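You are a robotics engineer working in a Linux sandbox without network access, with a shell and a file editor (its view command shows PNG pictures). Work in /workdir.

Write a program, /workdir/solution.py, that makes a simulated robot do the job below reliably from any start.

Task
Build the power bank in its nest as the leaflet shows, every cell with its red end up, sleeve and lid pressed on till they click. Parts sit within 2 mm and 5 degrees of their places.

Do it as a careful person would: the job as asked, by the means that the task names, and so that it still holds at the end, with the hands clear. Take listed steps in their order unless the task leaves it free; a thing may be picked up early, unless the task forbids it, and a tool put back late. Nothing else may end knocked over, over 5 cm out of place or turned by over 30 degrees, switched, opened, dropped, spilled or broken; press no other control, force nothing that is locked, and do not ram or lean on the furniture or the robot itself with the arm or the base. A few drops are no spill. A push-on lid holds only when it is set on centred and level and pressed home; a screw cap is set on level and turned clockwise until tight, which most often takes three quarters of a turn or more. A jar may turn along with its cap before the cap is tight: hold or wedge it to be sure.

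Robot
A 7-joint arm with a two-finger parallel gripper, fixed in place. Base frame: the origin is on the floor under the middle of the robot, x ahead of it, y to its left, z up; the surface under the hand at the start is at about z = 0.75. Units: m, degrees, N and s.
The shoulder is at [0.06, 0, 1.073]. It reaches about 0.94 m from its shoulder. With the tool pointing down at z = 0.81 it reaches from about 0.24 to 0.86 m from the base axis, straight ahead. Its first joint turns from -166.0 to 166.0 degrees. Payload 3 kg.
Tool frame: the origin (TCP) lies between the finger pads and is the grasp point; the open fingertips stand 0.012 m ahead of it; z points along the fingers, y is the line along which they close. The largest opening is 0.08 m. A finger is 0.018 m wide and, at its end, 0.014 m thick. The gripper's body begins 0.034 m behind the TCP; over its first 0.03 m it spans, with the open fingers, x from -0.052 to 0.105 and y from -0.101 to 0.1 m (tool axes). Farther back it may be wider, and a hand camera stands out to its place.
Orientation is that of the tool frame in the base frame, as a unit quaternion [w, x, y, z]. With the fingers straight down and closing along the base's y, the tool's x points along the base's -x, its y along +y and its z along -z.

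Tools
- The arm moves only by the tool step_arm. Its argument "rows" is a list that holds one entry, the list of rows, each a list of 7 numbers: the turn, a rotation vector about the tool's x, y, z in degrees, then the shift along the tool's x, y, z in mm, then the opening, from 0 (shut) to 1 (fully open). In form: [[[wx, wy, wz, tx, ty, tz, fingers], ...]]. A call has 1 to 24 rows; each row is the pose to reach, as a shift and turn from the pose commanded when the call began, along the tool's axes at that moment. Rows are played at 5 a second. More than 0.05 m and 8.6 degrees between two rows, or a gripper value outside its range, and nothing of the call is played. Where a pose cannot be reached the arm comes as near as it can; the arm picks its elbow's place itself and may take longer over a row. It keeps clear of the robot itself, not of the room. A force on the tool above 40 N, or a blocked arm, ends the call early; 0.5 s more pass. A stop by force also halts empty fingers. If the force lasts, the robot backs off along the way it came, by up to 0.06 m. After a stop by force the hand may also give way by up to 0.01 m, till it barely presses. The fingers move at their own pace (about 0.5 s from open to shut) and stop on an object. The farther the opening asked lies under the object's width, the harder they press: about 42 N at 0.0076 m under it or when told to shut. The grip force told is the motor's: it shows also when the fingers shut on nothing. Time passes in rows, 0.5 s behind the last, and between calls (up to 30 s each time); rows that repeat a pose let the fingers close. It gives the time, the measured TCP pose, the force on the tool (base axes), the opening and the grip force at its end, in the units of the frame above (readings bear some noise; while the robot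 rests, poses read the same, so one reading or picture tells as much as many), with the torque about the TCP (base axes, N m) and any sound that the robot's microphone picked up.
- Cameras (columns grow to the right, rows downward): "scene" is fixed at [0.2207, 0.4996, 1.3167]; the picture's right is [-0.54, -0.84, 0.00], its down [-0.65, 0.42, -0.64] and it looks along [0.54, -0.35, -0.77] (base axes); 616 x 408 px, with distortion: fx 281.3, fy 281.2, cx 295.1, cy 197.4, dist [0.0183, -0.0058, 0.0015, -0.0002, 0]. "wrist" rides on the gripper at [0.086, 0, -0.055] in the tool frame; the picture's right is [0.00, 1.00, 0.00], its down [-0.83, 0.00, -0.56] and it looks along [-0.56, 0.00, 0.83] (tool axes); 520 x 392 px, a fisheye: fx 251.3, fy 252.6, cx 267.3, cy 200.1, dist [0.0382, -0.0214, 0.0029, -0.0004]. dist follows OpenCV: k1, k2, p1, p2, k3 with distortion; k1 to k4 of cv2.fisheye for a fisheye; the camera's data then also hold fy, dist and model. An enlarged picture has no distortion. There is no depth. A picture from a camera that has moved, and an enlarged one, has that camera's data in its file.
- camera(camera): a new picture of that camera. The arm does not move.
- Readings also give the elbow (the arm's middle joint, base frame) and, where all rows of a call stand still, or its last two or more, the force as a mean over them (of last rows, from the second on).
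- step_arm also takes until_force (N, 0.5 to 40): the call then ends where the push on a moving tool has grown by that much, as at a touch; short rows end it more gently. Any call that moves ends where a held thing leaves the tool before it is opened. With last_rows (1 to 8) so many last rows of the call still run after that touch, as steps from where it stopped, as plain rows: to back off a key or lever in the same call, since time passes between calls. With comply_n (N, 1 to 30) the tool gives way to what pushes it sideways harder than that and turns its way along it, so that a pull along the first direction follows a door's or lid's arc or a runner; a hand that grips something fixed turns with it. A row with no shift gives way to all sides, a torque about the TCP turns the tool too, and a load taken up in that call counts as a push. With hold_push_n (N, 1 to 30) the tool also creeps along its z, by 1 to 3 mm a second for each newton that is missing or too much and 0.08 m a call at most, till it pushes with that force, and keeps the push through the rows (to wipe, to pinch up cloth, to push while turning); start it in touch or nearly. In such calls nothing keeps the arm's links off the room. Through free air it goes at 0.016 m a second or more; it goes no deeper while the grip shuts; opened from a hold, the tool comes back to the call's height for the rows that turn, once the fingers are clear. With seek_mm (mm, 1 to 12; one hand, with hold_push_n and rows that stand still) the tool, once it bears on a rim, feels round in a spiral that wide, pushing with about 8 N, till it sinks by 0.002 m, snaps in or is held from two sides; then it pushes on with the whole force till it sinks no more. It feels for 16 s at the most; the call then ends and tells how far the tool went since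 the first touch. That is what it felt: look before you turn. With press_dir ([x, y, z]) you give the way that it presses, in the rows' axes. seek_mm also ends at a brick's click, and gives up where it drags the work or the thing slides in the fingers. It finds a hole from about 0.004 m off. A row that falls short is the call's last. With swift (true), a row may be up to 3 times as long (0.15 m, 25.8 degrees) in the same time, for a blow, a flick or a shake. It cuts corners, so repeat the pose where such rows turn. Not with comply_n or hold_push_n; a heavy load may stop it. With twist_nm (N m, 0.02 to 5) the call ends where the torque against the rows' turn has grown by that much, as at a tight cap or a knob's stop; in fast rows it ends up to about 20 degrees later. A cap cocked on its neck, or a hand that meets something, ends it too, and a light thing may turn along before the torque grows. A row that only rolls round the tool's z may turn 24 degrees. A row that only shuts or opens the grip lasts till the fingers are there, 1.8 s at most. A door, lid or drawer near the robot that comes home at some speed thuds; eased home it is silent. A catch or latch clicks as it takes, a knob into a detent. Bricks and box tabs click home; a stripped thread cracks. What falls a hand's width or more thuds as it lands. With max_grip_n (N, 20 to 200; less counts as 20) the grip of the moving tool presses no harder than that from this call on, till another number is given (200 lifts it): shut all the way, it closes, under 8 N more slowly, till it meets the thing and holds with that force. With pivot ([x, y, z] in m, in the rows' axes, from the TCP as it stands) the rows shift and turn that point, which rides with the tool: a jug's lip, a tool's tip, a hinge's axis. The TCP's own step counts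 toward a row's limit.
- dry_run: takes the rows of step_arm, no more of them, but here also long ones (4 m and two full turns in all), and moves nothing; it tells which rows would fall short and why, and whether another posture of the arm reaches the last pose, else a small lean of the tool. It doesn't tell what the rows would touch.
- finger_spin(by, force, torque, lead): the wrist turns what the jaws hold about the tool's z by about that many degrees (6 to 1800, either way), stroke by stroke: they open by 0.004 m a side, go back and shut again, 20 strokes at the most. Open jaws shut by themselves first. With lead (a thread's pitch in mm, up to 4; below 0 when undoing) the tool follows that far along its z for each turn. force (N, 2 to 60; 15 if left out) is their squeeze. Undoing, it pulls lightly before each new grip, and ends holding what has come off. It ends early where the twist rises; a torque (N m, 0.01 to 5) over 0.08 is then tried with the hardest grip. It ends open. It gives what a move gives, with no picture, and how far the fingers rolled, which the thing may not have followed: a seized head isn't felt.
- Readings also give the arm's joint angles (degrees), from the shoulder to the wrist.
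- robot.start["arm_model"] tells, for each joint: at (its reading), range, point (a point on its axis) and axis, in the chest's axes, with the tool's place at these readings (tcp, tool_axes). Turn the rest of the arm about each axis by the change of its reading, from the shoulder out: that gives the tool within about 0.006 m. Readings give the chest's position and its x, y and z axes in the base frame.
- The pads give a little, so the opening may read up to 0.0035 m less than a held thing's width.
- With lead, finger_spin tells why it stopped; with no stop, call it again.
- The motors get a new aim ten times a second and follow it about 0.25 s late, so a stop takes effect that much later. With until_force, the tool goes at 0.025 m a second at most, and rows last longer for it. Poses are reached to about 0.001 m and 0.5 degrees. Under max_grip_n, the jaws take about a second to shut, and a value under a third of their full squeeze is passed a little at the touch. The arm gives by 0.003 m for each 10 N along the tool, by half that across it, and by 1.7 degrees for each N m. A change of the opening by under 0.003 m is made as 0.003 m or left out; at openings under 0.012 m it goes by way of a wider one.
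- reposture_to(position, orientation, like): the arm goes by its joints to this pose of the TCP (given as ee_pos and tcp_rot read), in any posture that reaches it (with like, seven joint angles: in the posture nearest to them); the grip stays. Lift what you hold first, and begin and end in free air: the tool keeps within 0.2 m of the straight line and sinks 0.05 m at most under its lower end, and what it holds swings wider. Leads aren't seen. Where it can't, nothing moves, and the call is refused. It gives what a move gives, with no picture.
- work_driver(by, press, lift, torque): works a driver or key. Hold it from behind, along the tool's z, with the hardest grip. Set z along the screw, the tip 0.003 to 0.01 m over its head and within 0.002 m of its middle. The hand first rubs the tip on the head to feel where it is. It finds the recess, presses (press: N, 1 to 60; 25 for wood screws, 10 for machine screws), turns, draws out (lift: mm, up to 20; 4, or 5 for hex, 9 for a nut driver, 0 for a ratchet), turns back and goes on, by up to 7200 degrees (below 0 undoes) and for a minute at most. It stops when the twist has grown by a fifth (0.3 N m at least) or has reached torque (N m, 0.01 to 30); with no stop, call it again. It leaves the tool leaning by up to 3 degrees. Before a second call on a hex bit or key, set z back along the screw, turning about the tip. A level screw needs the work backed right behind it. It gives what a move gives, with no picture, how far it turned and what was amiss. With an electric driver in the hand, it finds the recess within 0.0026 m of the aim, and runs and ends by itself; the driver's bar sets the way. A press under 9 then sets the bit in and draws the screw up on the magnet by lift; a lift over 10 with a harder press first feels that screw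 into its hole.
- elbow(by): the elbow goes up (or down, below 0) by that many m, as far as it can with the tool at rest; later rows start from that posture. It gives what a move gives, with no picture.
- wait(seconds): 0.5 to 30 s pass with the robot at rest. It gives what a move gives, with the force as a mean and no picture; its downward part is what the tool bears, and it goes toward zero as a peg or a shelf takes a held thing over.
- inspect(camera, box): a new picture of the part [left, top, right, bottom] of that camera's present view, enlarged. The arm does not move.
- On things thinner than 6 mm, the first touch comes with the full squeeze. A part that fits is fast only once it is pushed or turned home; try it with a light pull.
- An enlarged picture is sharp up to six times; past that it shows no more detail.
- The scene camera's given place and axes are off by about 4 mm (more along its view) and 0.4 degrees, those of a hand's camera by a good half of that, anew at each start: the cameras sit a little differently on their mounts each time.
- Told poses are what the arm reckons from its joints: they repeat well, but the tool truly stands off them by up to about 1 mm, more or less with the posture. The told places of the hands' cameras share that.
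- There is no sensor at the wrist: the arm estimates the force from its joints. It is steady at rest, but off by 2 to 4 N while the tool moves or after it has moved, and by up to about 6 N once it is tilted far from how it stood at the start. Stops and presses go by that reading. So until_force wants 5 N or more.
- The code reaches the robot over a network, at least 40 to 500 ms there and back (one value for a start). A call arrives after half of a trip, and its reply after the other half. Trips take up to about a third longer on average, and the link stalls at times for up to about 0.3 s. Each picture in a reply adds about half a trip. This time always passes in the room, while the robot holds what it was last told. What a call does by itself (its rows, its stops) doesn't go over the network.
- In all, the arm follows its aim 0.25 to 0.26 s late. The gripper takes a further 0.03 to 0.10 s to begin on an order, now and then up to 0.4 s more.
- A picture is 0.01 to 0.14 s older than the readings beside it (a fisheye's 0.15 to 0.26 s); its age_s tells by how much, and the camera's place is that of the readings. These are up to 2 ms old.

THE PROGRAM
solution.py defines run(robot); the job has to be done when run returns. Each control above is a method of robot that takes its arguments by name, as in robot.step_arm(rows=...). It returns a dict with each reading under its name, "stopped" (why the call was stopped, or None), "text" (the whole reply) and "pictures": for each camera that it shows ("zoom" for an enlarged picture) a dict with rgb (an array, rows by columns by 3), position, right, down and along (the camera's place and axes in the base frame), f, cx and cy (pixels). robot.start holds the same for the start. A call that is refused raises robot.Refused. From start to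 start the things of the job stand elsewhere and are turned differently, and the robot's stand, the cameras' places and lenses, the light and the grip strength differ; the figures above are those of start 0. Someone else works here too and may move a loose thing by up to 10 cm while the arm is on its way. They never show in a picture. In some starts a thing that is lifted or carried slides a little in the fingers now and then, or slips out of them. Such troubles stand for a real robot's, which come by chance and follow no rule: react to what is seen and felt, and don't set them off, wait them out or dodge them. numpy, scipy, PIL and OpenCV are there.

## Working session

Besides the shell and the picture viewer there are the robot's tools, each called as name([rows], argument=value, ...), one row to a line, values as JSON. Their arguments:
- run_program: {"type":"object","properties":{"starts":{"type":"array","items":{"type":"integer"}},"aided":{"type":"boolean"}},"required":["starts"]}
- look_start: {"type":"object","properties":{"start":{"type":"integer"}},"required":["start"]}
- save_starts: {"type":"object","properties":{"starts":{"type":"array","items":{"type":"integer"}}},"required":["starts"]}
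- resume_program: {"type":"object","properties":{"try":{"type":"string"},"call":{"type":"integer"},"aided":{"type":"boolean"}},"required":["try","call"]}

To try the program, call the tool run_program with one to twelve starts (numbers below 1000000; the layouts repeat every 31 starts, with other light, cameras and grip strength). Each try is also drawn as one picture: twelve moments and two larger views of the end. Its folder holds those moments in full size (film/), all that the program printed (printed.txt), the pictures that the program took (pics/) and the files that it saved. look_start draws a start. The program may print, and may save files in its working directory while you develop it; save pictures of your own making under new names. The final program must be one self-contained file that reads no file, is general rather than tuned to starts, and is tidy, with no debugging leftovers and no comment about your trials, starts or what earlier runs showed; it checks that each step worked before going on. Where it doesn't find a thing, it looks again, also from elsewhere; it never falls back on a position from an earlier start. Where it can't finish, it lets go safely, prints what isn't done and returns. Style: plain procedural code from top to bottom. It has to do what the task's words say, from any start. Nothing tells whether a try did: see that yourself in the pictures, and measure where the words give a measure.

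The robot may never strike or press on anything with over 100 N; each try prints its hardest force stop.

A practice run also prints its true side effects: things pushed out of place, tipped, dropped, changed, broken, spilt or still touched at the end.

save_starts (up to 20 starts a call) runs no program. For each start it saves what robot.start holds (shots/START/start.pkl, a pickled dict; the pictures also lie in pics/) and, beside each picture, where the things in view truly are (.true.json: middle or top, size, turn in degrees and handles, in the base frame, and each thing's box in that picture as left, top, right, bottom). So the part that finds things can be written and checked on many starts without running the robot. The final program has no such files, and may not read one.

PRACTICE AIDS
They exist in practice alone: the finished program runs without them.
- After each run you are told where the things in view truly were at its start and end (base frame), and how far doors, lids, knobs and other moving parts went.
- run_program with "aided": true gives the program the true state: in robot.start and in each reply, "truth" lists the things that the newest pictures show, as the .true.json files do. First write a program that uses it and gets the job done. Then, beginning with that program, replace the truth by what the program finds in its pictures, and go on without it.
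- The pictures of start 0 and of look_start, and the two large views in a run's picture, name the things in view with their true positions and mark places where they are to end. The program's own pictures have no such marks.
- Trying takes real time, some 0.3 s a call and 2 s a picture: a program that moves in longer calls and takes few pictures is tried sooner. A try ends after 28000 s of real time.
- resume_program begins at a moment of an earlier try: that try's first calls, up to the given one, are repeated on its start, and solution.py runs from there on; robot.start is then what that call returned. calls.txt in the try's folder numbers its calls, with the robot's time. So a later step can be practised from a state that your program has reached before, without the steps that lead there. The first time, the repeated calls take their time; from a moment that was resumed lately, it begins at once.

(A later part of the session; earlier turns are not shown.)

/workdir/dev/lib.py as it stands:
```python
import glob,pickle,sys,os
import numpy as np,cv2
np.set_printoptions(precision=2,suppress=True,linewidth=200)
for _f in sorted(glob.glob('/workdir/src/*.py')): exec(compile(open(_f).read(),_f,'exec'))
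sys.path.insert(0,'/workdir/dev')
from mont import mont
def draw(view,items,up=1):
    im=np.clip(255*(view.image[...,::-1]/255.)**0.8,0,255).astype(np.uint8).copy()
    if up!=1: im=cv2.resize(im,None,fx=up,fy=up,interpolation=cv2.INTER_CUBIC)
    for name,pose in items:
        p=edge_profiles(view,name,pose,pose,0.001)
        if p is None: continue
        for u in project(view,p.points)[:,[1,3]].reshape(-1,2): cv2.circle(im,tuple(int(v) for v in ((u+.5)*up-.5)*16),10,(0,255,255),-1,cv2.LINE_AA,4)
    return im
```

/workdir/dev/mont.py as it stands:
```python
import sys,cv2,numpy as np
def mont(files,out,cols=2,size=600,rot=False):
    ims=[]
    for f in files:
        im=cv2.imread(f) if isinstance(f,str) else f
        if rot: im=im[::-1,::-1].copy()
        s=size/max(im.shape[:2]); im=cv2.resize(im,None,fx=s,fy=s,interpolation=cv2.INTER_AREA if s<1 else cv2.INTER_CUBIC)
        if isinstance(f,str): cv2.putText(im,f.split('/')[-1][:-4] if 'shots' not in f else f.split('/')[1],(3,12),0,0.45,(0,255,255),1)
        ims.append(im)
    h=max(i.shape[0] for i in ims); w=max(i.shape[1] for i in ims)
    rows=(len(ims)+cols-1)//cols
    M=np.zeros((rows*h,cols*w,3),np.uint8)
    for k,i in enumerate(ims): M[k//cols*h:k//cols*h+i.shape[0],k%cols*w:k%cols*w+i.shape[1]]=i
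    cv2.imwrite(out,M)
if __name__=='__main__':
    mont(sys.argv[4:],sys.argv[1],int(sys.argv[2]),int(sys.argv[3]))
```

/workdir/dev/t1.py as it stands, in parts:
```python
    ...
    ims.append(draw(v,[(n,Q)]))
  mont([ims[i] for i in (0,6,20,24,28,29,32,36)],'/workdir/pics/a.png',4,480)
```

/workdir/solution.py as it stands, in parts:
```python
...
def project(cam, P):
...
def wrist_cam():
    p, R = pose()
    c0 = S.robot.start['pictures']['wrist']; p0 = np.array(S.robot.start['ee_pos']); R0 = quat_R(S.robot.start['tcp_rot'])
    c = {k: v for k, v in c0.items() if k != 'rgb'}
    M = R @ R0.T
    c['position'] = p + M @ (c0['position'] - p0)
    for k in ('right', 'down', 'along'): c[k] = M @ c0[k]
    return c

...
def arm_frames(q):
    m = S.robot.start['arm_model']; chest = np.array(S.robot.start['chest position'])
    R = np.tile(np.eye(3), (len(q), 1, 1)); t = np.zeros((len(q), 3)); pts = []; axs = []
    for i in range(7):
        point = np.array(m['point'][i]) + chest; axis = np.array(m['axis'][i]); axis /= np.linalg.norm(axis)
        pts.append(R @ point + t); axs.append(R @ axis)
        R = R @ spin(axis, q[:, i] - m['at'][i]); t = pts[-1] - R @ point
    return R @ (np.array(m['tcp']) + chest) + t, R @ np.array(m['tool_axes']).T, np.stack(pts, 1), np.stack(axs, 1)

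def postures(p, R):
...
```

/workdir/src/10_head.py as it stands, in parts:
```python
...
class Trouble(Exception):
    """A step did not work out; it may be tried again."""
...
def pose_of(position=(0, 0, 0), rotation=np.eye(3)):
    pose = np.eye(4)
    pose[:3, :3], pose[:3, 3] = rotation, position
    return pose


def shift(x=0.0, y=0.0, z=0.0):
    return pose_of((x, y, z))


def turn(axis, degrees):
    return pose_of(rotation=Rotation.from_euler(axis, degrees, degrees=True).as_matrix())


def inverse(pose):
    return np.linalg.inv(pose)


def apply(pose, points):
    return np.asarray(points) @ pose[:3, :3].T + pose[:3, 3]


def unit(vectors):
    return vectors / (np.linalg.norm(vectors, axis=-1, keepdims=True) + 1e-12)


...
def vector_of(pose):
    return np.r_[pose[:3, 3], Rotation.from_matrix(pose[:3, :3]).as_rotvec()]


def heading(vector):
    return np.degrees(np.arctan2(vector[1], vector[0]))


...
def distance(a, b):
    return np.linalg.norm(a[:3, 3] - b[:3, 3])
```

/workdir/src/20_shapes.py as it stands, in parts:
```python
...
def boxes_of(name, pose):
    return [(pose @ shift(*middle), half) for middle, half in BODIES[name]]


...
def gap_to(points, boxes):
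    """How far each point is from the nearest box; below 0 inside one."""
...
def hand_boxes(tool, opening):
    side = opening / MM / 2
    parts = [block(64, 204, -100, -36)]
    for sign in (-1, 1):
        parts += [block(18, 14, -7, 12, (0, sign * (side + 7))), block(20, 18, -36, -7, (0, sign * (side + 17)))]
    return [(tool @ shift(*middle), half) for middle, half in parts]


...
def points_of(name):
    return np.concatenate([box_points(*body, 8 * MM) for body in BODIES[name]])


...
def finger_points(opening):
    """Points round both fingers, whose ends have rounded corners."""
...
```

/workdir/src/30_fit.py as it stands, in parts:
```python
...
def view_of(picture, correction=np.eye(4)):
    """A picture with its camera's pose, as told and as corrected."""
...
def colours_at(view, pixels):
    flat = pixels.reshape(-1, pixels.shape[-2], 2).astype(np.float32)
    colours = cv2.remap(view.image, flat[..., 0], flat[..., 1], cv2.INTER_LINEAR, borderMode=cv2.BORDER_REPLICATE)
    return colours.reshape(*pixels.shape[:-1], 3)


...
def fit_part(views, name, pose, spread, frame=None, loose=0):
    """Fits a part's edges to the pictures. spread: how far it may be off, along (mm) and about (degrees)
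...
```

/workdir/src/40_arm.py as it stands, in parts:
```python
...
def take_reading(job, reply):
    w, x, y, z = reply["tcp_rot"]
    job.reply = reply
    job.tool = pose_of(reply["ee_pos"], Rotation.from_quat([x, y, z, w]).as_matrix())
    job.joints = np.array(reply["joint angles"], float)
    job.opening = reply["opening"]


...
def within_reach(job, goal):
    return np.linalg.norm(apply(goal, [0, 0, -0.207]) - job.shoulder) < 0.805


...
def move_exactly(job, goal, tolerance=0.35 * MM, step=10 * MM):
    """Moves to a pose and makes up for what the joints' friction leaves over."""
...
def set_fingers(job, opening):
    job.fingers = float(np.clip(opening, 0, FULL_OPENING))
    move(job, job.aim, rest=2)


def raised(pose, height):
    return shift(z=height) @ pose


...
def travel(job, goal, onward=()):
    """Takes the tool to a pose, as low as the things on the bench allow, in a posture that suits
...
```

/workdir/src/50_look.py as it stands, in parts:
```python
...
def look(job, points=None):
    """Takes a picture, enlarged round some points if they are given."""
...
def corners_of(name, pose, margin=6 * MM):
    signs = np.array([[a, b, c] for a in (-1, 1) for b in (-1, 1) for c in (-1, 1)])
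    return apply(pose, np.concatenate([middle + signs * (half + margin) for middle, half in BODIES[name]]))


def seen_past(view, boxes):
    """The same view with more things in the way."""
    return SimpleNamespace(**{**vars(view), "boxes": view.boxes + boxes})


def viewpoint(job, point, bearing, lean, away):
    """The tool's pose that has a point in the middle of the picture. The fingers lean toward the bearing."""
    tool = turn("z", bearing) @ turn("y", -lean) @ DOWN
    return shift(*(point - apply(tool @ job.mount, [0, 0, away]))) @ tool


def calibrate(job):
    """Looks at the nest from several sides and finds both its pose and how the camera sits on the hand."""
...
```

```bash
cd /workdir && cat > src/60_plan.py <<'E'
# ---------------------------------------------------------------- choosing grasps and places

RACK_SLOTS = [(-0.14, 0.04 + 0.034 * i) for i in range(6)]
RACK_HEIGHT, REST_HEIGHT = 4.2 * MM, 11 * MM
PLATE_REST = (-0.025, 0.165)
FIXTURES = [
    (shift(0.2, 0, -0.05), np.array([0.43, 1.0, 0.05])),                            # the bench
    (shift(-0.14, 0.125, 0.002), np.array([0.04, 0.105, 0.002])),                   # the cell rack
    (shift(*PLATE_REST, 0.0015), np.array([0.03, 0.03, 0.0015])),                   # the plate's rest
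    (shift(*PLATE_REST, 0.005), np.array([0.017, 0.027, 0.005])),
    (shift(0.19) @ turn("y", 35) @ shift(0.1, 0, 0.16), np.array([0.1, 1.0, 0.18])),  # the leaflets
    (shift(0, -0.6, 0.04), np.array([0.2, 0.205, 0.04])),                           # other work, right and left
    (shift(0, 0.6, 0.021), np.array([0.2, 0.215, 0.021])),
]
# What the fingers close on, in mm: its length, width and top, and how far down they take it to seat
# it and to shift it about.
HANDLES = {"plate": (69, 47, 1.5, 3.6, 3.6), "spacer": (69, 47, 20, 9.5, 14), "cap": (69, 47, 12, 9, 10.3),
           "board": (42, 13.6, 16.5, 9.5, 12.5), "sleeve": (75, 53, 72, 15, 15), "lid": (75, 53, 11, 5.3, 9.3)}


def obstacles(job, without=()):
    boxes = [(job.bench @ pose, half) for pose, half in FIXTURES] + boxes_of("nest", job.nest)
    for part in job.built + job.loose:
        if not any(part is other for other in without):
            boxes += boxes_of(part.name, part.pose)
    return boxes


def hand_fits(job, tool, opening, boxes, room=0.3 * MM):
    return (gap_to(apply(tool, finger_points(opening)), boxes).min() > room
            and gap_to(apply(tool, PALM_POINTS), boxes).min() > room + 5 * MM)


def is_upright(pose):
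    return pose[2, 2] > 0.9


def grasp_of(pose, width, cost):
    spare = 1.7 * MM if abs(width - 2 * CELL_RADIUS) < MM else 12 * MM
    return SimpleNamespace(pose=pose, width=width, cost=cost, opening=min(width + spare, FULL_OPENING))


def grasps_from_above(length, width, tips, leans, offsets, cost=0.0):
    """Grasps across the width of a level frame, with the fingers' lowest point at a given height."""
    grasps = []
    for flip in (0, 180):
        for lean in leans:
            angle = np.radians(abs(lean))
            height = tips + (7.5 * np.cos(angle) + 4.5 * np.sin(angle) + 4.5) * MM
            for offset in np.array(offsets) * (length / 2 - 10 * MM):
                pose = turn("z", flip) @ shift(offset, 0, height) @ turn("y", -lean) @ DOWN
                grasps.append(grasp_of(pose, width, cost + abs(lean) / 8 + abs(offset) / (10 * MM)))
    return grasps


def turned(grasps, frame):
    return [SimpleNamespace(**{**vars(grasp), "pose": frame @ grasp.pose}) for grasp in grasps]


def upright_grasps(name, seating):
    length, width, top, seat_depth, shift_depth = np.array(HANDLES[name]) * MM
    tips = top - (seat_depth if seating else shift_depth)
    leans, offsets = ((0, -10, 10), (0, 0.4, -0.4)) if seating else ((0, -15, 15, -25, -33, -42), (0, 0.5, 1, -0.6))
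    grasps = grasps_from_above(length, width, tips, leans, offsets)
    if not (seating and name == "sleeve"):
        grasps += turned(grasps_from_above(width, length, tips, leans, offsets, 2.5), turn("z", 90))
    return grasps


def lying_grasps(name):
    """Grasps from above on a cell or the sleeve that lies with its y, or the sleeve's x, up."""
    level = pose_of(rotation=[[0, 1, 0], [0, 0, 1], [1, 0, 0]])
    if name == "cell":
        grasps = grasps_from_above(CELL_LENGTH, 2 * CELL_RADIUS, -4.5 * MM, (0, -12, 12, -25), (0, 0.6, -0.6))
        return turned(grasps, shift(z=CELL_LENGTH / 2) @ level)
    grasps = []
    for roll, width, height in ((0, 75, 53), (180, 75, 53), (90, 53, 75), (-90, 53, 75)):
        flat = grasps_from_above(72 * MM, width * MM, (height / 2 - 20) * MM, (0, -15, 15, -30), (0, 0.6, -0.6))
        grasps += turned(flat, turn("z", roll) @ shift(z=36 * MM) @ level)
    return grasps


def upending_grasps(name):
    """Grasps on the top end with the hand at 45 degrees, so that it leans as much with the part
    lying as with the part standing."""
    leaning = turn("z", -90) @ turn("y", -45) @ DOWN
    if name == "cell":
        return [grasp_of(shift(0, 6.2 * MM, CELL_LENGTH + 1.5 * MM) @ leaning, 2 * CELL_RADIUS, 0)]
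    return [grasp_of(turn("z", roll) @ shift(0, (height / 2 - 11) * MM, 64 * MM) @ leaning, width * MM, 0)
            for roll, width, height in ((0, 75, 53), (180, 75, 53), (90, 53, 75), (-90, 53, 75))]


def seating_grasps(name):
    return upending_grasps(name) if name == "cell" else upright_grasps(name, True)


def backed(tool, by):
    return tool @ shift(z=-by)


def pick_cost(job, pose, grasp, boxes):
    tool = pose @ grasp.pose
    if tool[2, 2] > -0.6 or abs(tool[2, 1]) > 0.3 or not within_reach(job, tool):
        return np.inf
    if not all(hand_fits(job, backed(tool, by), grasp.opening, boxes) for by in (0, 20 * MM, 60 * MM)):
        return np.inf
    costs = postures(job, [backed(tool, 65 * MM), tool, raised(tool, 30 * MM)])[1]
    return grasp.cost + costs.min(initial=np.inf)


def place_cost(job, pose, grasp, boxes):
    tool = pose @ grasp.pose
    if not within_reach(job, tool) or not hand_fits(job, tool, grasp.width + 1.7 * MM, boxes):
        return np.inf
    return postures(job, [raised(tool, 40 * MM), tool])[1].min(initial=np.inf)


def cheapest(options, cost_of, enough=8):
    """The cheapest of (lower bound, option) pairs, found without costing them all; None if none will do."""
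    best, best_cost, found = None, np.inf, 0
    for bound, option in sorted(options, key=lambda pair: pair[0]):
        if bound >= best_cost or found >= enough:
            break
        cost = cost_of(option)
        found += np.isfinite(cost)
        if cost < best_cost:
            best, best_cost = option, cost
    return best, best_cost


def best_move(job, part, grasps, places, without=(), then=None):
    """The grasp and the place, out of (cost, pose) pairs, that suit each other and the arm best.
    then(pose) adds what the next step would cost from a place."""
    boxes = obstacles(job, [part, *without])
    chosen, later = {}, {}

    def cost_of_place(index, grasp):
        bound, pose = places[index]
        cost = bound + place_cost(job, pose, grasp, boxes)
        if then and np.isfinite(cost):
            if index not in later:
                later[index] = then(pose)
            cost += later[index]
        return cost

    def cost_of_grasp(grasp):
        cost = pick_cost(job, part.pose, grasp, boxes)
        if not np.isfinite(cost):
            return cost
        options = [(bound, index) for index, (bound, _) in enumerate(places)]
        chosen[id(grasp)], more = cheapest(options, lambda index: cost_of_place(index, grasp), 24 if not then else 6)
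        return cost + more

    grasp, cost = cheapest([(grasp.cost, grasp) for grasp in grasps], cost_of_grasp, 4)
    return grasp and SimpleNamespace(grasp=grasp, place=places[chosen[id(grasp)]][1], cost=cost)


def next_pick_cost(job, part, grasps):
    """What taking the part with one of these grasps would cost, as a function of where it is put."""
    boxes = obstacles(job, [part])
    return lambda pose: cheapest([(g.cost, g) for g in grasps], lambda g: pick_cost(job, pose, g, boxes), 2)[1]


def free_places(job, part, attitude, bearings, radius):
    """Poses on the bare bench, with their costs: the roomier and the nearer to a radius from the
    shoulder the cheaper. The attitude is turned to these bearings from the shoulder's line."""
    points = apply(attitude, points_of(part.name))
    attitude = shift(*-points.mean(0)[:2], -points[:, 2].min()) @ attitude
    spots = apply(job.bench, [[x, y, 0] for x in np.arange(-0.16, 0.13, 0.02) for y in np.arange(-0.3, 0.31, 0.02)])
    boxes = obstacles(job, [part])[1:]
    room = gap_to(spots + 5 * MM * UP, boxes)
    costs = (np.abs(np.linalg.norm((spots - job.shoulder)[:, :2], axis=1) - radius) / 0.05
             + np.maximum(0, 0.12 - room) / 0.02 + np.linalg.norm(spots - part.pose[:3, 3], axis=1) / 0.2)
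    places, taken = [], []
    for i in np.argsort(costs):
        if room[i] > 0.045 and len(taken) < 14 and all(np.linalg.norm(spots[i] - spot) > 0.035 for spot in taken):
            taken.append(spots[i])
            for bearing, cost in bearings:
                pose = shift(*spots[i]) @ turn("z", heading(spots[i] - job.shoulder) + bearing) @ attitude
                if gap_to(apply(pose, points_of(part.name)), boxes).min() > 10 * MM:
                    places.append((costs[i] + cost, pose))
    return places


def free_slots(job, cell):
    """The empty slots of the rack, as poses of a cell that lies there either way round."""
    places = []
    for x, y in RACK_SLOTS:
        middle = job.bench @ shift(x, y, RACK_HEIGHT + CELL_RADIUS)
        away = [np.linalg.norm(middle_of(part) - middle[:3, 3]) for part in job.loose if part is not cell]
        if min(away, default=1) > 25 * MM:
            cost = np.linalg.norm(middle_of(cell) - middle[:3, 3]) / 0.1
            places += [(cost, middle @ turn("z", way) @ turn("x", 90) @ shift(z=-CELL_LENGTH / 2)) for way in (90, -90)]
    return places


def middle_of(part):
    return apply(part.pose, BODIES[part.name][0][0])


def attitude_of(pose):
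    """How a part rests, with its heading taken out: that of its x when upright, else that of its z."""
    return turn("z", -heading(pose[:3, 0] if is_upright(pose) else pose[:3, 2])) @ pose_of(rotation=pose[:3, :3])


def handier_move(job, part, without=(), then=None):
    """A move that brings a part nearer to being seated: turned round, stood up or fetched nearer."""
    name, any_way = part.name, [(bearing, 0) for bearing in range(0, 360, 45)]
    seatable = then or next_pick_cost(job, part, seating_grasps(name))
    if name == "cell":
        grasps = lying_grasps(name) if not is_upright(part.pose) else []
        return best_move(job, part, grasps, free_slots(job, part), without, seatable)
    if name != "sleeve" or is_upright(part.pose):
        places = free_places(job, part, np.eye(4), any_way, 0.62)
        return best_move(job, part, upright_grasps(name, False), places, without, seatable)
    places = free_places(job, part, np.eye(4), [(bearing, 0) for bearing in range(0, 360, 30)], 0.66)
    move = best_move(job, part, upending_grasps(name), places, without, seatable)
    if move and move.cost < 14:
        return move
    toward_robot = [(180 + off, abs(abs(off) - 30) / 30) for off in (-50, -30, 0, 30, 50)]
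    places = free_places(job, part, attitude_of(part.pose), toward_robot, 0.70)
    upendable = then or next_pick_cost(job, part, upending_grasps(name))
    return best_move(job, part, lying_grasps(name), places, without, upendable) or move


E
cat > src/70_handle.py <<'E'
# ---------------------------------------------------------------- taking and putting

def in_the_way(job, without):
    return [box for part in job.built + job.loose if part is not without for box in boxes_of(part.name, part.pose)]


def measure(job, view, part, spread):
    """Fits a resting part anew, or raises Trouble if it isn't there."""
    pose, support = fit_part([seen_past(view, in_the_way(job, part) + held_boxes(job, view))], part.name, part.pose, spread)
    note(part.name, pose, support, part.pose)  # DEV
    if support < 0.55:
        raise Trouble(f"the {part.name} is not where it was")
    part.pose = pose


def held_boxes(job, view):
    return boxes_of(job.held.name, view.tool @ job.held.pose) if job.held else []


def measure_held(job, view):
    """Finds how the held part sits between the fingers."""
    held = job.held
    for spread in ([2, 0.6, 2, 0.5, 4, 0.6], [8, 1, 8, 1, 14, 1]):
        pose, support = fit_part([view], held.name, view.tool @ held.pose, spread, view.tool @ shift(z=6 * MM),
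                                 np.array([0, 0, 0, 0.3, 0, 0.3]))
        note("held " + held.name, inverse(view.tool) @ pose, support, held.pose)  # DEV
        if support > 0.6:
            held.pose = inverse(view.tool) @ pose
            return
    raise Trouble(f"the {held.name} can't be made out in the hand")


def look_at_held(job):
    measure_held(job, look(job, corners_of(job.held.name, job.tool @ job.held.pose)))


def pick(job, part, grasp):
    """Goes to a part, measuring it twice on the way, takes it and lifts it clear."""
    tool = part.pose @ grasp.pose
    travel(job, backed(tool, 70 * MM), [tool, raised(tool, 30 * MM)])
    job.fingers = grasp.opening
    move(job, backed(tool, 65 * MM), rest=2)
    measure(job, look(job, corners_of(part.name, part.pose, 12 * MM)), part, [6, 6, 0.8, 0, 0, 6])
    move(job, backed(part.pose @ grasp.pose, 30 * MM), 12 * MM)
    measure(job, look(job, corners_of(part.name, part.pose)), part, [1.5, 1.5, 0.5, 0, 0, 1.5])
    tool = part.pose @ grasp.pose
    move_exactly(job, backed(tool, 22 * MM))
    if move(job, job.aim @ shift(z=22 * MM), 2.5 * MM, guard=7, rest=1) and distance(job.tool, tool) > 2 * MM:
        move(job, backed(job.aim, 30 * MM), 10 * MM)
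        raise Trouble(f"the fingers met something on the way to the {part.name}")
    move_exactly(job, tool, 0.6 * MM)
    set_fingers(job, 0)
    if abs(job.opening - grasp.width + MM) > 2.5 * MM:
        set_fingers(job, grasp.opening)
        move(job, backed(job.aim, 30 * MM), 10 * MM)
        raise Trouble(f"the {part.name} was not gripped")
    job.loose = [other for other in job.loose if other is not part]
    job.held = SimpleNamespace(name=part.name, pose=inverse(job.tool) @ part.pose, width=job.opening)
    move(job, raised(job.aim, 30 * MM), 6 * MM)


def let_go(job, spare):
    """Opens the fingers a little and draws them up and away. Gives the part as it was left."""
    part = SimpleNamespace(name=job.held.name, pose=job.tool @ job.held.pose)
    width, job.held = job.held.width, None
    set_fingers(job, width + spare)
    move(job, backed(job.aim, 26 * MM), 5 * MM)
    return part


def tool_for(job, place):
    return place @ inverse(job.held.pose)


def put_down(job, place):
    """Sets the held part on the bench or in the rack."""
    travel(job, raised(tool_for(job, place), 30 * MM), [tool_for(job, place)])
    look_at_held(job)
    move_exactly(job, raised(tool_for(job, place), 16 * MM))
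    move(job, raised(job.aim, -13 * MM), 3 * MM, guard=7)
    move(job, raised(job.aim, -6 * MM), 0.8 * MM, guard=5)
    part = let_go(job, 2.4 * MM if job.held.name == "cell" else 8 * MM)
    part.pose = place
    job.loose.append(part)


def release_height(job, seat):
    """How far above its seat the held part has to be let go for the fingers to stay clear."""
    boxes = obstacles(job)
    for height in np.arange(0, 30, 0.25) * MM:
        tool = raised(tool_for(job, seat), height)
        if all(gap_to(apply(tool, finger_points(job.held.width + spare)), boxes).min() > 0.7 * MM
               for spare in (0, 2.5 * MM, 5 * MM)):
            break
    return height


def insert(job, seat, entry):
    """Lowers the held part onto its seat, which it begins to enter so far above it. Where it lands on a rim,
    it is lifted and tried a little to the side."""
    for dx, dy in np.array([(0, 0), (1, 0), (-1, 0), (0, 1), (0, -1), (1, 1), (-1, -1), (1, -1), (-1, 1)]) * 1.2 * MM:
        move(job, raised(tool_for(job, seat), entry + 6 * MM), 12 * MM)
        look_at_held(job)
        height = release_height(job, seat)
        tool = tool_for(job, seat @ shift(dx, dy))
        move_exactly(job, raised(tool, max(entry, height) + 2 * MM))
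        deep = height - (1.5 * MM if height == 0 else 0)
        touched = move(job, raised(job.aim, deep - max(entry, height) - 2 * MM), 1.2 * MM, guard=7, rest=1)
        left = (job.tool @ job.held.pose)[2, 3] - seat[2, 3]
        print(f"insert {job.held.name} release {height*1e3:.1f} left {left*1e3:.1f} touched {touched}", job.reply["contact_force"], (inverse(seat) @ job.tool @ job.held.pose)[:2, 3] * 1e3)  # DEV
        if not touched or left < max(height + 1.5 * MM, entry - 3.5 * MM):
            return
    raise Trouble(f"the {job.held.name} does not go in")


E
cat > src/80_job.py <<'E'
# ---------------------------------------------------------------- the job

# Per part, in mm over the bench: its underside when seated, and when it begins to enter.
LEVELS = {"plate": (9, 18), "spacer": (10.6, 18), "cell": (10.6, 30.6), "cap": (70.6, 75.6), "board": (80.1, 82.6),
          "sleeve": (18, 82.6), "lid": (85, 97)}


def built(job, name):
    return [part for part in job.built if part.name == name]


def level_at(job, pose, name):
    return shift(*pose[:2, 3], job.bench[2, 3] + LEVELS[name][0] * MM) @ turn("z", heading(pose[:3, 0]))


def seat_of(job, name):
    """Where the next part belongs, going by the parts that take it."""
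    if name == "cell":
        holes = [built(job, "spacer")[0].pose @ shift(x * MM, y * MM) for x, y in HOLES]
        empty = [hole for hole in holes if all(distance(hole, cell.pose) > 15 * MM for cell in built(job, "cell"))]
        return level_at(job, empty[0], name)
    base = {"cap": "spacer", "board": "cap", "sleeve": "cap", "lid": "sleeve"}.get(name)
    return level_at(job, built(job, base)[0].pose if base else job.nest, name)


def seat_choices(job, name):
    seat = seat_of(job, name)
    if name == "cell":
        return [(0, raised(seat, 14 * MM) @ turn("z", way)) for way in range(0, 360, 20)]
    return [(0, raised(seat, 12 * MM if name == "plate" else 0) @ turn("z", way)) for way in (0, 180)]


def fetch(job, name):
    """Gets a part into the hand so that it can be seated, first putting it handier if need be."""
    for _ in range(5):
        part = next_part(job, name)
        seats = seat_choices(job, name)
        plan = best_move(job, part, seating_grasps(name), seats)
        if plan and (plan.cost < 12 or getattr(part, "handled", False)):
            print("fetch", name, round(plan.cost, 1), round(plan.grasp.cost, 1))  # DEV
            pick(job, part, plan.grasp)
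            return plan
        sleeves = [other for other in job.loose if other.name == "sleeve" and other is not part]
        detour = None
        if sleeves and not best_move(job, part, seating_grasps(name), seats, sleeves):
            detour = handier_move(job, part)
        elif not sleeves or plan:
            detour = handier_move(job, part)
        if not detour and sleeves:
            part = sleeves[0]
            detour = handier_move(job, part)
        if not detour:
            raise Trouble(f"no way to take the {name}")
        print("detour", part.name, round(detour.cost, 1), round(detour.grasp.cost, 1), (inverse(job.bench) @ detour.place)[:3, 3])  # DEV
        pick(job, part, detour.grasp)
        put_down(job, detour.place)
        job.loose[-1].handled = True
    raise Trouble(f"the {name} could not be put handy")


def next_part(job, name):
    parts = [part for part in job.loose if part.name == name]
    if not parts:
        raise Trouble(f"no {name} is to be seen")
    return min(parts, key=lambda part: apply(inverse(job.bench), middle_of(part))[1])


def set_in_place(job, name):
    plan = fetch(job, name)
    way = turn("z", heading((inverse(seat_of(job, name)) @ plan.place)[:3, 0]))
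    seat = seat_of(job, name) @ way
    entry = (LEVELS[name][1] - LEVELS[name][0]) * MM
    tool = tool_for(job, seat)
    top = max(apply(part.pose, points_of(part.name))[:, 2].max() for part in job.built) if job.built else job.bench[2, 3] + RIM
    above = (entry + 12 * MM) if name == "cell" else top - seat[2, 3] + 18 * MM
    if name == "cell":
        above = top - seat[2, 3] + 10 * MM
        aside = np.zeros(3)
    else:
        aside = 55 * MM * unit(tool[:3, 0] * [1, 1, 0])
    travel(job, shift(*aside) @ raised(tool, above), [raised(tool, entry)])
    base = SimpleNamespace(name="nest", pose=job.nest)
    if name in ("cell", "cap", "board", "sleeve", "lid"):
        base = built(job, {"cell": "spacer", "cap": "spacer", "board": "cap", "sleeve": "cap", "lid": "sleeve"}[name])[0]
    if name == "cell":
        move(job, raised(tool, entry + 14 * MM), 12 * MM)
    view = look(job, np.concatenate([corners_of(base.name, base.pose), corners_of(name, job.tool @ job.held.pose)]))
    measure_held(job, view)
    measure(job, view, base, [1.5, 1.5, 0.7, 0, 0, 1])
    if base.name == "nest":
        job.nest = base.pose
    seat = seat_of(job, name) @ way
    if name != "cell":
        move(job, raised(tool_for(job, seat), above), 15 * MM)
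    insert(job, seat, entry)
    if name == "sleeve":
        for force in (7, 7, 10, 15):  # DEV
            move(job, raised(job.aim, -8 * MM), 0.6 * MM, guard=force, rest=1); print(job.reply["text"])  # DEV
    part = let_go(job, 5 * MM)
    part.pose = seat
    job.built.append(part)
    move(job, backed(job.aim, 30 * MM), 15 * MM)
    view = look(job, corners_of(name, part.pose, 12 * MM))
    try:
        measure(job, view, part, [2, 2, 4, 1, 1, 2])
    except Trouble as trouble:
        print(trouble)
    if name == "lid":
        set_fingers(job, 22 * MM)
        top = seat @ shift(z=23 * MM) @ DOWN
        move(job, raised(top, 10 * MM), 12 * MM)
        for force in (7, 10, 10, 10):  # DEV
            move(job, raised(job.aim, -16 * MM), 0.7 * MM, guard=force, rest=1); print(job.reply["text"])  # DEV
        move(job, raised(top, 60 * MM), 12 * MM)
        measure(job, look(job, corners_of(name, part.pose, 12 * MM)), part, [2, 2, 4, 1, 1, 2])


def run(robot):
    job = SimpleNamespace(robot=robot, held=None, loose=[], built=[], mounts=[], correction=np.eye(4))
    take_reading(job, robot.start)
    job.aim, job.fingers = job.tool, FULL_OPENING
    job.shoulder = np.array(robot.start["chest position"]) + robot.start["arm_model"]["point"][0]
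    job.lens = view_of(robot.start["pictures"]["wrist"])
    job.mount = inverse(job.tool) @ job.lens.told
    find_bench(job)
    survey(job)
    calibrate(job)
    for name in ["plate", "spacer"] + ["cell"] * 6 + ["cap", "board", "sleeve", "lid"]:
        for attempt in range(3):
            print("=====", name, job.reply["clock"])  # DEV
            try:
                set_in_place(job, name)
                break
            except Trouble as trouble:
                print("TROUBLE", trouble)
                if job.held:
                    return
                survey(job)
E
cat > src/55_find.py <<'E'
def truth_pose(t):
    n = {'battery cell': 'cell'}.get(t['name'], t['name'].split()[-1])
    if n not in OUTLINES: return None
    h = t['size'][2]
    P = shift(*t['centre']) @ turn('z', t['yaw'])
    if t['tilt'] > 45: P = P @ turn('x', 90)
    return SimpleNamespace(name=n, pose=P @ shift(z=-h / 2))


def find_bench(job):
    cells = [t for t in job.robot.start['truth'] if t['name'] == 'battery cell']
    job.bench = shift(*np.median([c['centre'] for c in cells], 0)[:2], 0.75) @ turn('z', cells[0]['yaw'] + 90) @ shift(0.14, -0.125)
    job.nest = job.bench @ turn('z', 90)


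def survey(job):
    bearing = heading(job.bench[:3, 0])
    job.fingers = FULL_OPENING
    if job.tool[2, 3] < 0.95: move(job, raised(job.aim, 0.05))
    travel(job, viewpoint(job, apply(job.bench, [0, 0.02, 0]), bearing + 15, -5, 0.42))
    view = look(job)
    job.loose = [p for p in map(truth_pose, job.robot.camera(camera='wrist')['truth']) if p and np.linalg.norm((middle_of(p) - job.nest[:3, 3])[:2]) > 0.04]
    for p in job.loose:
        if p.name == 'cell':
            a, b = colours_at(view, project(view, apply(p.pose, [[[0, .009, .004], [0, .009, .061]]])))[0]
            if a[0] / a[2] > b[0] / b[2]: p.pose = p.pose @ shift(z=0.065) @ turn('y', 180)


E
cat > src/15_dev.py <<'E'
import pickle  # DEV
np.set_printoptions(precision=3, suppress=True, linewidth=200)  # DEV
def log(job, kind, goal):  # DEV
    r = job.reply; extra = {k: v for k, v in r.items() if 'sound' in k or 'heard' in k}  # DEV
    open("moves.txt", "a").write(f"{r['clock']} {kind} {r['ee_pos']} err {((job.tool[:3,3]-goal[:3,3])*1e3).round(1)} F {r['contact_force']} open {r['opening']} q {job.joints.round().astype(int)} {(r['stopped'] or '')[:70]} {extra or ''}\n")  # DEV
    if extra: print("SOUND", r['clock'], extra)  # DEV
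def note(name, pose, support, before=None):  # DEV
    before = pose if before is None else before  # DEV
    print(f"  fit {name} {pose[:3,3].round(4).tolist()} d {((pose[:3,3]-before[:3,3])*1e3).round(1)} {np.degrees(vector_of(pose @ inverse(before))[3:]).round(1)} s {support:.2f}")  # DEV
def keep_view(job, picture, view):  # DEV
    job.count = getattr(job, "count", 0) + 1  # DEV
    state = {k: getattr(job, k, None) for k in ("held", "loose", "built", "correction", "mount", "nest", "bench", "opening", "tool")}  # DEV
    pickle.dump(dict(pic={**picture, "rgb": cv2.imencode(".jpg", picture["rgb"][..., ::-1], [cv2.IMWRITE_JPEG_QUALITY, 97, cv2.IMWRITE_JPEG_SAMPLING_FACTOR, cv2.IMWRITE_JPEG_SAMPLING_FACTOR_444])[1]}, state=state, clock=job.reply["clock"], truth=job.reply.get("truth")), open(f"v{job.count:03d}.pkl", "wb"))  # DEV
    print(f"  view {job.count} t={job.reply['clock']}")  # DEV
E
cat > dev/build.sh <<'E'
#!/bin/bash
# build.sh [final]: concatenates src into solution.py; final strips the "# DEV" lines
cd /workdir
if [ "$1" = final ]; then cat src/*.py | grep -v '# DEV$' > solution.py; else cat src/*.py > solution.py; fi
python3 -m py_compile solution.py && wc -l solution.py
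E
cat >> dev/lib.py <<'E'
def load(f):
    d=pickle.load(open(f,'rb'));d['pic']['rgb']=cv2.imdecode(d['pic']['rgb'],1)[...,::-1];st=SimpleNamespace(**d['state'])
    v=view_of(d['pic'],st.correction);v.tool=v.told@inverse(st.mount);v.boxes=hand_boxes(v.tool,st.opening);st.truth=d['truth'];st.clock=d['clock']
    return v,st
E
cat > dev/views.py <<'E'
# views.py RUN cols size n n n...  -> pics/a.png with the model state *before* the fit drawn if n ends with +
from lib import *
run=glob.glob(f'/workdir/runs/{sys.argv[1]}*')[0];ims=[]
for a in sys.argv[4:]:
    v,st=load(f"{run}/v{int(a.rstrip('+')):03d}.pkl")
    items=[(p.name,p.pose) for p in st.loose+st.built]+([(st.held.name,v.tool@st.held.pose)] if st.held else [])
    im=draw(v,items if a.endswith('+') else []);cv2.putText(im,a,(5,20),0,.7,(0,255,0),2);ims.append(im)
mont(ims,'/workdir/pics/a.png',int(sys.argv[2]),int(sys.argv[3]))
E
chmod +x dev/build.sh; dev/build.sh
```

```text
1163 solution.py
```

run_program(starts=[0], aided=true)

```text
start 0: the program ran to its end; ended at 1824 s after 1318 calls; force stops 0; side effects: pb upper is still touched; picture: runs/007_start0/film.png
truly, at the start (base frame, m): contact plate middle [0.64, 0.5, 0.762], turned -90.0 degrees; cell spacer middle [0.754, 0.505, 0.76], turned -39.0 degrees; battery cell middle [0.525, 0.545, 0.763], turned -90.0 degrees; battery cell middle [0.525, 0.511, 0.763], turned -90.0 degrees; battery cell middle [0.525, 0.477, 0.763], turned -90.0 degrees; battery cell middle [0.525, 0.443, 0.763], turned -90.0 degrees; battery cell middle [0.525, 0.409, 0.763], turned -90.0 degrees; battery cell middle [0.525, 0.375, 0.763], turned -90.0 degrees; contact cap middle [0.733, 0.162, 0.756], turned -122.0 degrees; socket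 board middle [0.791, 0.378, 0.758], turned 73.0 degrees; metal sleeve middle [0.61, 0.188, 0.776], turned 119.0 degrees; power bank lid middle [0.5, 0.136, 0.755], turned 1.0 degrees; charger box middle [0.51, -0.093, 0.786], turned -87.0 degrees; charger box middle [0.572, -0.093, 0.786], turned -83.0 degrees; charger box middle [0.634, -0.093, 0.786], turned -86.0 degrees; charger box middle [0.696, -0.093, 0.786], turned -93.0 degrees
truly, at the end (base frame, m): cell spacer middle [0.665, 0.334, 0.771], turned 90.0 degrees; battery cell middle [0.525, 0.545, 0.763], turned -90.0 degrees; battery cell middle [0.529, 0.511, 0.763], turned -91.0 degrees; battery cell middle [0.532, 0.493, 0.763], turned 89.0 degrees; battery cell middle [0.676, 0.334, 0.793], turned 61.0 degrees; battery cell middle [0.655, 0.312, 0.793], turned -167.0 degrees; battery cell middle [0.677, 0.312, 0.793], turned 43.0 degrees; contact cap middle [0.667, 0.279, 0.849], turned 90.0 degrees; socket board middle [0.791, 0.378, 0.758], turned 73.0 degrees; metal sleeve middle [0.646, 0.054, 0.786], turned -85.0 degrees; power bank lid middle [0.5, 0.136, 0.755], turned 1.0 degrees; power bank foot middle [0.665, 0.335, 0.762], turned -90.0 degrees; leaflet middle [0.956, 0.307, 0.883], turned -89.0 degrees; charger box middle [0.696, -0.093, 0.786], turned -93.0 degrees; charger box middle [0.634, -0.093, 0.786], turned -86.0 degrees; charger box middle [0.758, -0.093, 0.786], turned -96.0 degrees
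0.] s 0.84
  view 154 t=1598.6
  fit sleeve [0.6462, 0.0554, 0.7508] d [-0.  -0.2  0.6] [0.  0.  0.2] s 0.91
  view 155 t=1615.2
  fit held sleeve [0.0003, -0.0002, 0.0688] d [-0.4 -0.  -0.3] [-0.2  0.1  0.2] s 0.83
TROUBLE the cell could not be put handy
  view 156 t=1629.5
===== cell 1629.5
detour sleeve 2.0 0.0 [-0.02 -0.28  0.  ]
  view 157 t=1638.5
  fit sleeve [0.6461, 0.0551, 0.7503] d [0.1 0.1 0.3] [0.  0.  0.4] s 0.84
  view 158 t=1641.2
  fit sleeve [0.6462, 0.0546, 0.7508] d [ 0.1 -0.5  0.4] [0.  0.  0.1] s 0.97
  view 159 t=1651.7
  fit held sleeve [-0.0003, 0.0001, 0.0689] d [-0.1  0.  -0.1] [-0.3  0.2  0.1] s 0.83
detour sleeve 2.0 0.0 [-0.02 -0.28  0.  ]
  view 160 t=1670.7
  fit sleeve [0.6463, 0.0549, 0.75] d [ 0.4 -0.3 -0.2] [0.  0.  0.1] s 0.86
  view 161 t=1673.4
  fit sleeve [0.6464, 0.0542, 0.7508] d [ 0.1 -0.7  0.7] [0.  0.  0.2] s 0.96
  view 162 t=1687.3
  fit held sleeve [-0.0009, 0.0003, 0.0684] d [-0.8  0.4 -0.1] [-0.7  0.1  0.1] s 0.82
detour sleeve 2.0 0.0 [-0.02 -0.28  0.  ]
  view 163 t=1706.0
  fit sleeve [0.6461, 0.055, 0.7502] d [ 0.2 -0.3  0. ] [0.  0.  0.2] s 0.86
  view 164 t=1708.7
  fit sleeve [0.6464, 0.0548, 0.7503] d [ 0.3 -0.2  0.1] [0.  0.  0.1] s 0.99
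  view 165 t=1721.3
  fit held sleeve [0.0001, 0.0, 0.0682] d [ 0.1  0.  -0.7] [-0.2  0.9  0.1] s 0.86
detour sleeve 2.0 0.0 [-0.02 -0.28  0.  ]
  view 166 t=1736.0
  fit sleeve [0.6465, 0.0552, 0.7503] d [ 0.6 -0.   0.1] [0.  0.  0.3] s 0.84
  view 167 t=1738.7
  fit sleeve [0.6463, 0.0551, 0.7506] d [-0.2 -0.1  0.3] [ 0.  0. -0.] s 0.94
  view 168 t=1754.0
  fit held sleeve [-0.0005, -0.0, 0.069] d [-0.1 -0.1 -0.1] [-0.3  0.2 -0.1] s 0.84
detour sleeve 2.0 0.0 [-0.02 -0.28  0.  ]
  view 169 t=1769.6
  fit sleeve [0.6462, 0.0557, 0.7503] d [0.3 0.4 0.1] [0.  0.  0.2] s 0.86
  view 170 t=1772.3
  fit sleeve [0.6464, 0.0555, 0.7506] d [ 0.3 -0.1  0.2] [0.  0.  0.1] s 0.94
  view 171 t=1782.9
  fit held sleeve [-0.0003, 0.0002, 0.0687] d [-0.4  0.1 -0.2] [-0.2  0.1  0.1] s 0.86
TROUBLE the cell could not be put handy
  view 172 t=1797.0
===== cap 1797.0
fetch cap 3.2 1.2
  view 173 t=1803.7
  fit cap [0.734, 0.1623, 0.7512] d [1.  0.3 1.2] [ 0.   0.  -0.4] s 0.98
  view 174 t=1806.4
  fit cap [0.7338, 0.1621, 0.7514] d [-0.2 -0.2  0.2] [0. 0. 0.] s 0.93
  view 175 t=1823.7
  fit held cap [-0.0032, -0.0003, 0.0156] d [-0.3 -0.3 -0. ] [-0.3 -0.1 -0.1] s 0.93
  fit spacer [0.6667, 0.3341, 0.7615] d [0. 0. 0.] [-0.  0. -0.] s 0.00
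TROUBLE the spacer is not where it was
```

```bash
cd /workdir; grep -v "  view" runs/007_start0/printed.txt | head -95 | sed 's/  */ /g' | cut -c1-150
```

```text
 fit nest [0.6658, 0.3356, 0.7507] d [0. 0. 0.] [ 0. -0. -0.] s 0.84
 fit nest [0.6655, 0.3353, 0.7508] d [0. 0. 0.] [-0. 0. -0.] s 0.90
 fit nest [0.6651, 0.3353, 0.7505] d [0. 0. 0.] [-0. 0. 0.] s 0.97
 fit nest [0.6652, 0.3351, 0.7503] d [0. 0. 0.] [ 0. 0. -0.] s 0.90
 fit nest [0.6654, 0.3354, 0.7504] d [0. 0. 0.] [-0. 0. 0.] s 0.98
calib [-0.142 0.175 -0.018] [0.171 0.015 0.007] [0.665 0.335 0.75 ] 0.9170045149644943
===== plate 33.4
fetch plate 0.3 0.0
 fit plate [0.6402, 0.5001, 0.7613] d [0.2 0.1 0.3] [0. 0. 0.1] s 0.98
 fit plate [0.64, 0.5006, 0.7616] d [-0.2 0.5 0.3] [ 0. 0. -0.] s 0.98
 fit held plate [0.0003, -0.0003, 0.0103] d [-0. -0.2 0. ] [ 0.1 -0. -0. ] s 0.97
 fit nest [0.6652, 0.3354, 0.751] d [-0.2 0.1 0.8] [ 0. 0. -0.] s 0.95
 fit held plate [0.0005, -0.0004, 0.0101] d [ 0.3 -0. -0.1] [0.1 0.1 0. ] s 0.98
insert plate release 12.0 left 11.8 touched False [1.4, 2.0, 1.5] [-0.37 0.241]
 fit plate [0.6652, 0.3353, 0.7598] d [-0. -0.1 0.6] [-0.1 0.1 0.1] s 0.97
===== spacer 70.8
detour spacer 11.7 5.6 [-0.02 -0.28 0. ]
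 fit spacer [0.7546, 0.5057, 0.7515] d [0.6 0.7 1.5] [ 0. 0. -0.3] s 0.98
 fit spacer [0.7543, 0.5059, 0.7513] d [-0.2 0.2 -0.2] [ 0. 0. -0.] s 0.98
 fit held spacer [-0.0087, -0.0002, 0.0175] d [-0.5 -0.2 -0.3] [-0.1 0.2 -0.2] s 0.95
fetch spacer 0.3 0.0
 fit spacer [0.6463, 0.0553, 0.7512] d [0.4 0.1 1. ] [ 0. 0. -0.] s 0.95
 fit spacer [0.6461, 0.0552, 0.7513] d [-0.1 -0.2 0.1] [0. 0. 0.] s 0.96
 fit held spacer [0.0001, -0.0003, 0.0226] d [-0. -0.2 0.3] [-0. 0.1 -0. ] s 0.92
 fit nest [0.6652, 0.3356, 0.7508] d [-0. 0.3 -0.3] [0. 0. 0.1] s 0.83
 fit held spacer [0.0002, -0.0003, 0.0226] d [ 0.1 0. -0.1] [-0. 0.1 0. ] s 0.94
insert spacer release 0.0 left 1.4 touched False [-0.5, -0.7, 5.8] [-0.065 -0.052]
 fit spacer [0.6653, 0.3352, 0.7626] d [ 0.1 -0.5 1.8] [-0.3 -0.1 -0. ] s 0.91
===== cell 158.4
detour cell 0.6 0.0 [-0.108 0.04 0.013]
 fit cell [0.4926, 0.3755, 0.7626] d [ 0.1 0.5 -0.4] [0. 0. 0.1] s 0.90
 fit cell [0.492, 0.3754, 0.7627] d [-0.6 -0.1 0.1] [ 0. -0. 0.] s 0.90
 fit held cell [-0.0327, -0.0003, 0.0063] d [ 0.2 -0.1 -1. ] [ 0. 0.6 -0.2] s 1.00
fetch cell 0.3 0
 fit cell [0.559, 0.375, 0.7623] d [ 1.2 -0.1 -1.3] [0. 0. 0.] s 0.97
 fit cell [0.5585, 0.375, 0.7628] d [-0.5 0. 0.5] [0. 0. 0.1] s 1.00
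 fit held cell [0.0425, 0.0001, 0.0498] d [ 0.2 -0.5 -1.4] [ 0.1 0.5 -0.1] s 1.00
 fit spacer [0.6662, 0.3352, 0.7612] d [ 0.9 0.1 -1.3] [0. 0. 0.3] s 0.74
 fit held cell [0.0424, 0.0002, 0.0498] d [-0.1 0.2 0. ] [-0.1 -0.2 0.1] s 1.00
insert cell release 0.0 left 0.8 touched True [2.2, -0.6, 1.3] [-0.143 -0.162]
 fit cell [0.6774, 0.3132, 0.7608] d [ 0.1 -0.1 -0. ] [0.5 0.7 0. ] s 0.92
===== cell 241.1
fetch cell 0.3 0
 fit cell [0.5584, 0.4096, 0.7625] d [ 0.9 0.6 -0.5] [0. 0. 0.] s 0.95
 fit cell [0.558, 0.4096, 0.7628] d [-0.4 0. 0.3] [-0. 0. 0.] s 1.00
 fit held cell [0.0426, -0.0008, 0.0495] d [ 0.2 -0.6 -1.9] [ 0.2 1.6 -0.3] s 0.80
 fit spacer [0.6666, 0.335, 0.7615] d [ 0.4 -0.2 0.2] [ 0. -0. 0.5] s 0.71
 fit held cell [0.0425, -0.0007, 0.0494] d [-0.1 0.1 -0.2] [ 0. 0.1 -0. ] s 0.82
insert cell release 7.8 left 7.5 touched False [1.8, 0.1, 0.9] [-0.237 -0.28 ]
 fit cell [0.6552, 0.3132, 0.7609] d [-0.8 0.4 0.1] [0.9 0.6 0. ] s 0.95
===== cell 284.7
detour cell 0.6 0.0 [-0.108 0.108 0.013]
 fit cell [0.4953, 0.4434, 0.7623] d [ 2.8 0.4 -0.7] [0. 0. 0.1] s 0.90
 fit cell [0.4949, 0.4432, 0.7625] d [-0.4 -0.2 0.2] [0. 0. 0.1] s 0.92
 fit held cell [-0.0324, -0.0004, 0.0065] d [-0. -0.5 -1. ] [ 0. 0.7 -0. ] s 1.00
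fetch cell 0.3 0
 fit cell [0.5587, 0.4432, 0.7624] d [ 0.9 0.1 -1.2] [-0. 0. -0.2] s 0.95
 fit cell [0.558, 0.4431, 0.7628] d [-0.7 -0.1 0.3] [-0. -0. 0.1] s 1.00
 fit held cell [0.0425, -0.0006, 0.0501] d [-0.1 -0.5 -1.6] [ 0.1 0.7 -0.2] s 0.92
 fit spacer [0.6667, 0.3341, 0.7615] d [ 0.2 -0.9 0.1] [ 0. -0. -0.4] s 0.67
 fit held cell [0.0418, -0.0004, 0.0512] d [-0.7 0.2 1.2] [-0.1 -1.2 0.1] s 0.92
insert cell release 12.8 left 18.1 touched True [1.0, -0.7, -2.8] [-0.262 -0.535]
 fit held cell [0.0415, -0.0006, 0.0515] d [-0.3 -0.2 0.3] [ 0.1 -0.3 -0.2] s 0.96
insert cell release 12.5 left 12.2 touched False [1.2, -0.1, -1.3] [1.546 0.186]
 fit cell [0.6772, 0.3336, 0.7604] d [-0.5 -0.7 -0.4] [ 0.3 -0.3 0. ] s 0.89
===== cell 375.7
fetch cell 0.3 0
 fit cell [0.5515, 0.4808, 0.764] d [-6. 3.8 1. ] [0. 0. 0.8] s 0.70
 fit cell [0.5514, 0.4809, 0.7641] d [-0. 0.1 0.1] [ 0. -0. -0.1] s 0.79
TROUBLE the cell was not gripped
===== cell 403.7
detour sleeve 4.2 0.0 [ 0.104 -0.326 0.026]
 fit sleeve [0.5788, 0.1696, 0.7772] d [ 0.3 -0.9 1.2] [ 0. -0. 0.6] s 0.90
 fit sleeve [0.5788, 0.1699, 0.7774] d [0. 0.3 0.2] [-0. 0. -0.] s 0.97
 fit held sleeve [0.0365, -0.0002, 0.019] d [ 0.8 -0.2 0.2] [-0.1 -0.1 0.1] s 0.87
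detour sleeve 3.5 0 [-0.02 -0.28 0. ]
 fit sleeve [0.7708, 0.0087, 0.7759] d [ 0.3 -0.3 -0.8] [0. 0. 0.1] s 0.83
 fit sleeve [0.7704, 0.0092, 0.7762] d [-0.4 0.5 0.3] [ 0. -0. -0.1] s 0.73
 fit held sleeve [0.0354, -0.0008, 0.0558] d [ 1.1 -0.9 -0.4] [-0.2 0.2 -0.1] s 1.00
detour sleeve 2.0 0.0 [-0.02 -0.28 0. ]
 fit sleeve [0.6461, 0.0551, 0.7502] d [ 0.2 -0.2 -0. ] [0. 0. 0.3] s 0.87
 fit sleeve [0.646, 0.0549, 0.7506] d [-0.1 -0.2 0.5] [0. 0. 0.2] s 0.97
 fit held sleeve [0.0003, -0.0003, 0.0688] d [ 0.5 0.1 -0.5] [-0.2 1. -0.2] s 0.88
detour sleeve 2.0 0.0 [-0.02 -0.28 0. ]
 fit sleeve [0.646, 0.0555, 0.7502] d [ 0.1 0.3 -0. ] [ 0. 0. -0.1] s 0.86
 fit sleeve [0.6459, 0.0554, 0.7505] d [-0. -0.1 0.4] [0. 0. 0.1] s 0.96
 fit held sleeve [-0.0002, -0.0001, 0.0689] d [-0. -0. -0.2] [-0.2 0.2 0.2] s 0.88
detour sleeve 2.0 0.0 [-0.02 -0.28 0. ]
 fit sleeve [0.646, 0.0552, 0.7501] d [ 0.1 -0. -0.1] [ 0. 0. -0.1] s 0.86
 fit sleeve [0.646, 0.0548, 0.7506] d [ 0. -0.4 0.5] [0. 0. 0.1] s 0.90
 fit held sleeve [0.0003, 0.0005, 0.0684] d [ 0.2 -0. -1. ] [-0.3 1. 0.2] s 0.84
TROUBLE the cell could not be put handy
===== cell 585.7
detour sleeve 2.0 0.0 [-0.02 -0.28 0. ]
 fit sleeve [0.6462, 0.0559, 0.7501] d [ 0.2 -0.1 0.1] [ 0. 0. -0.] s 0.87
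```

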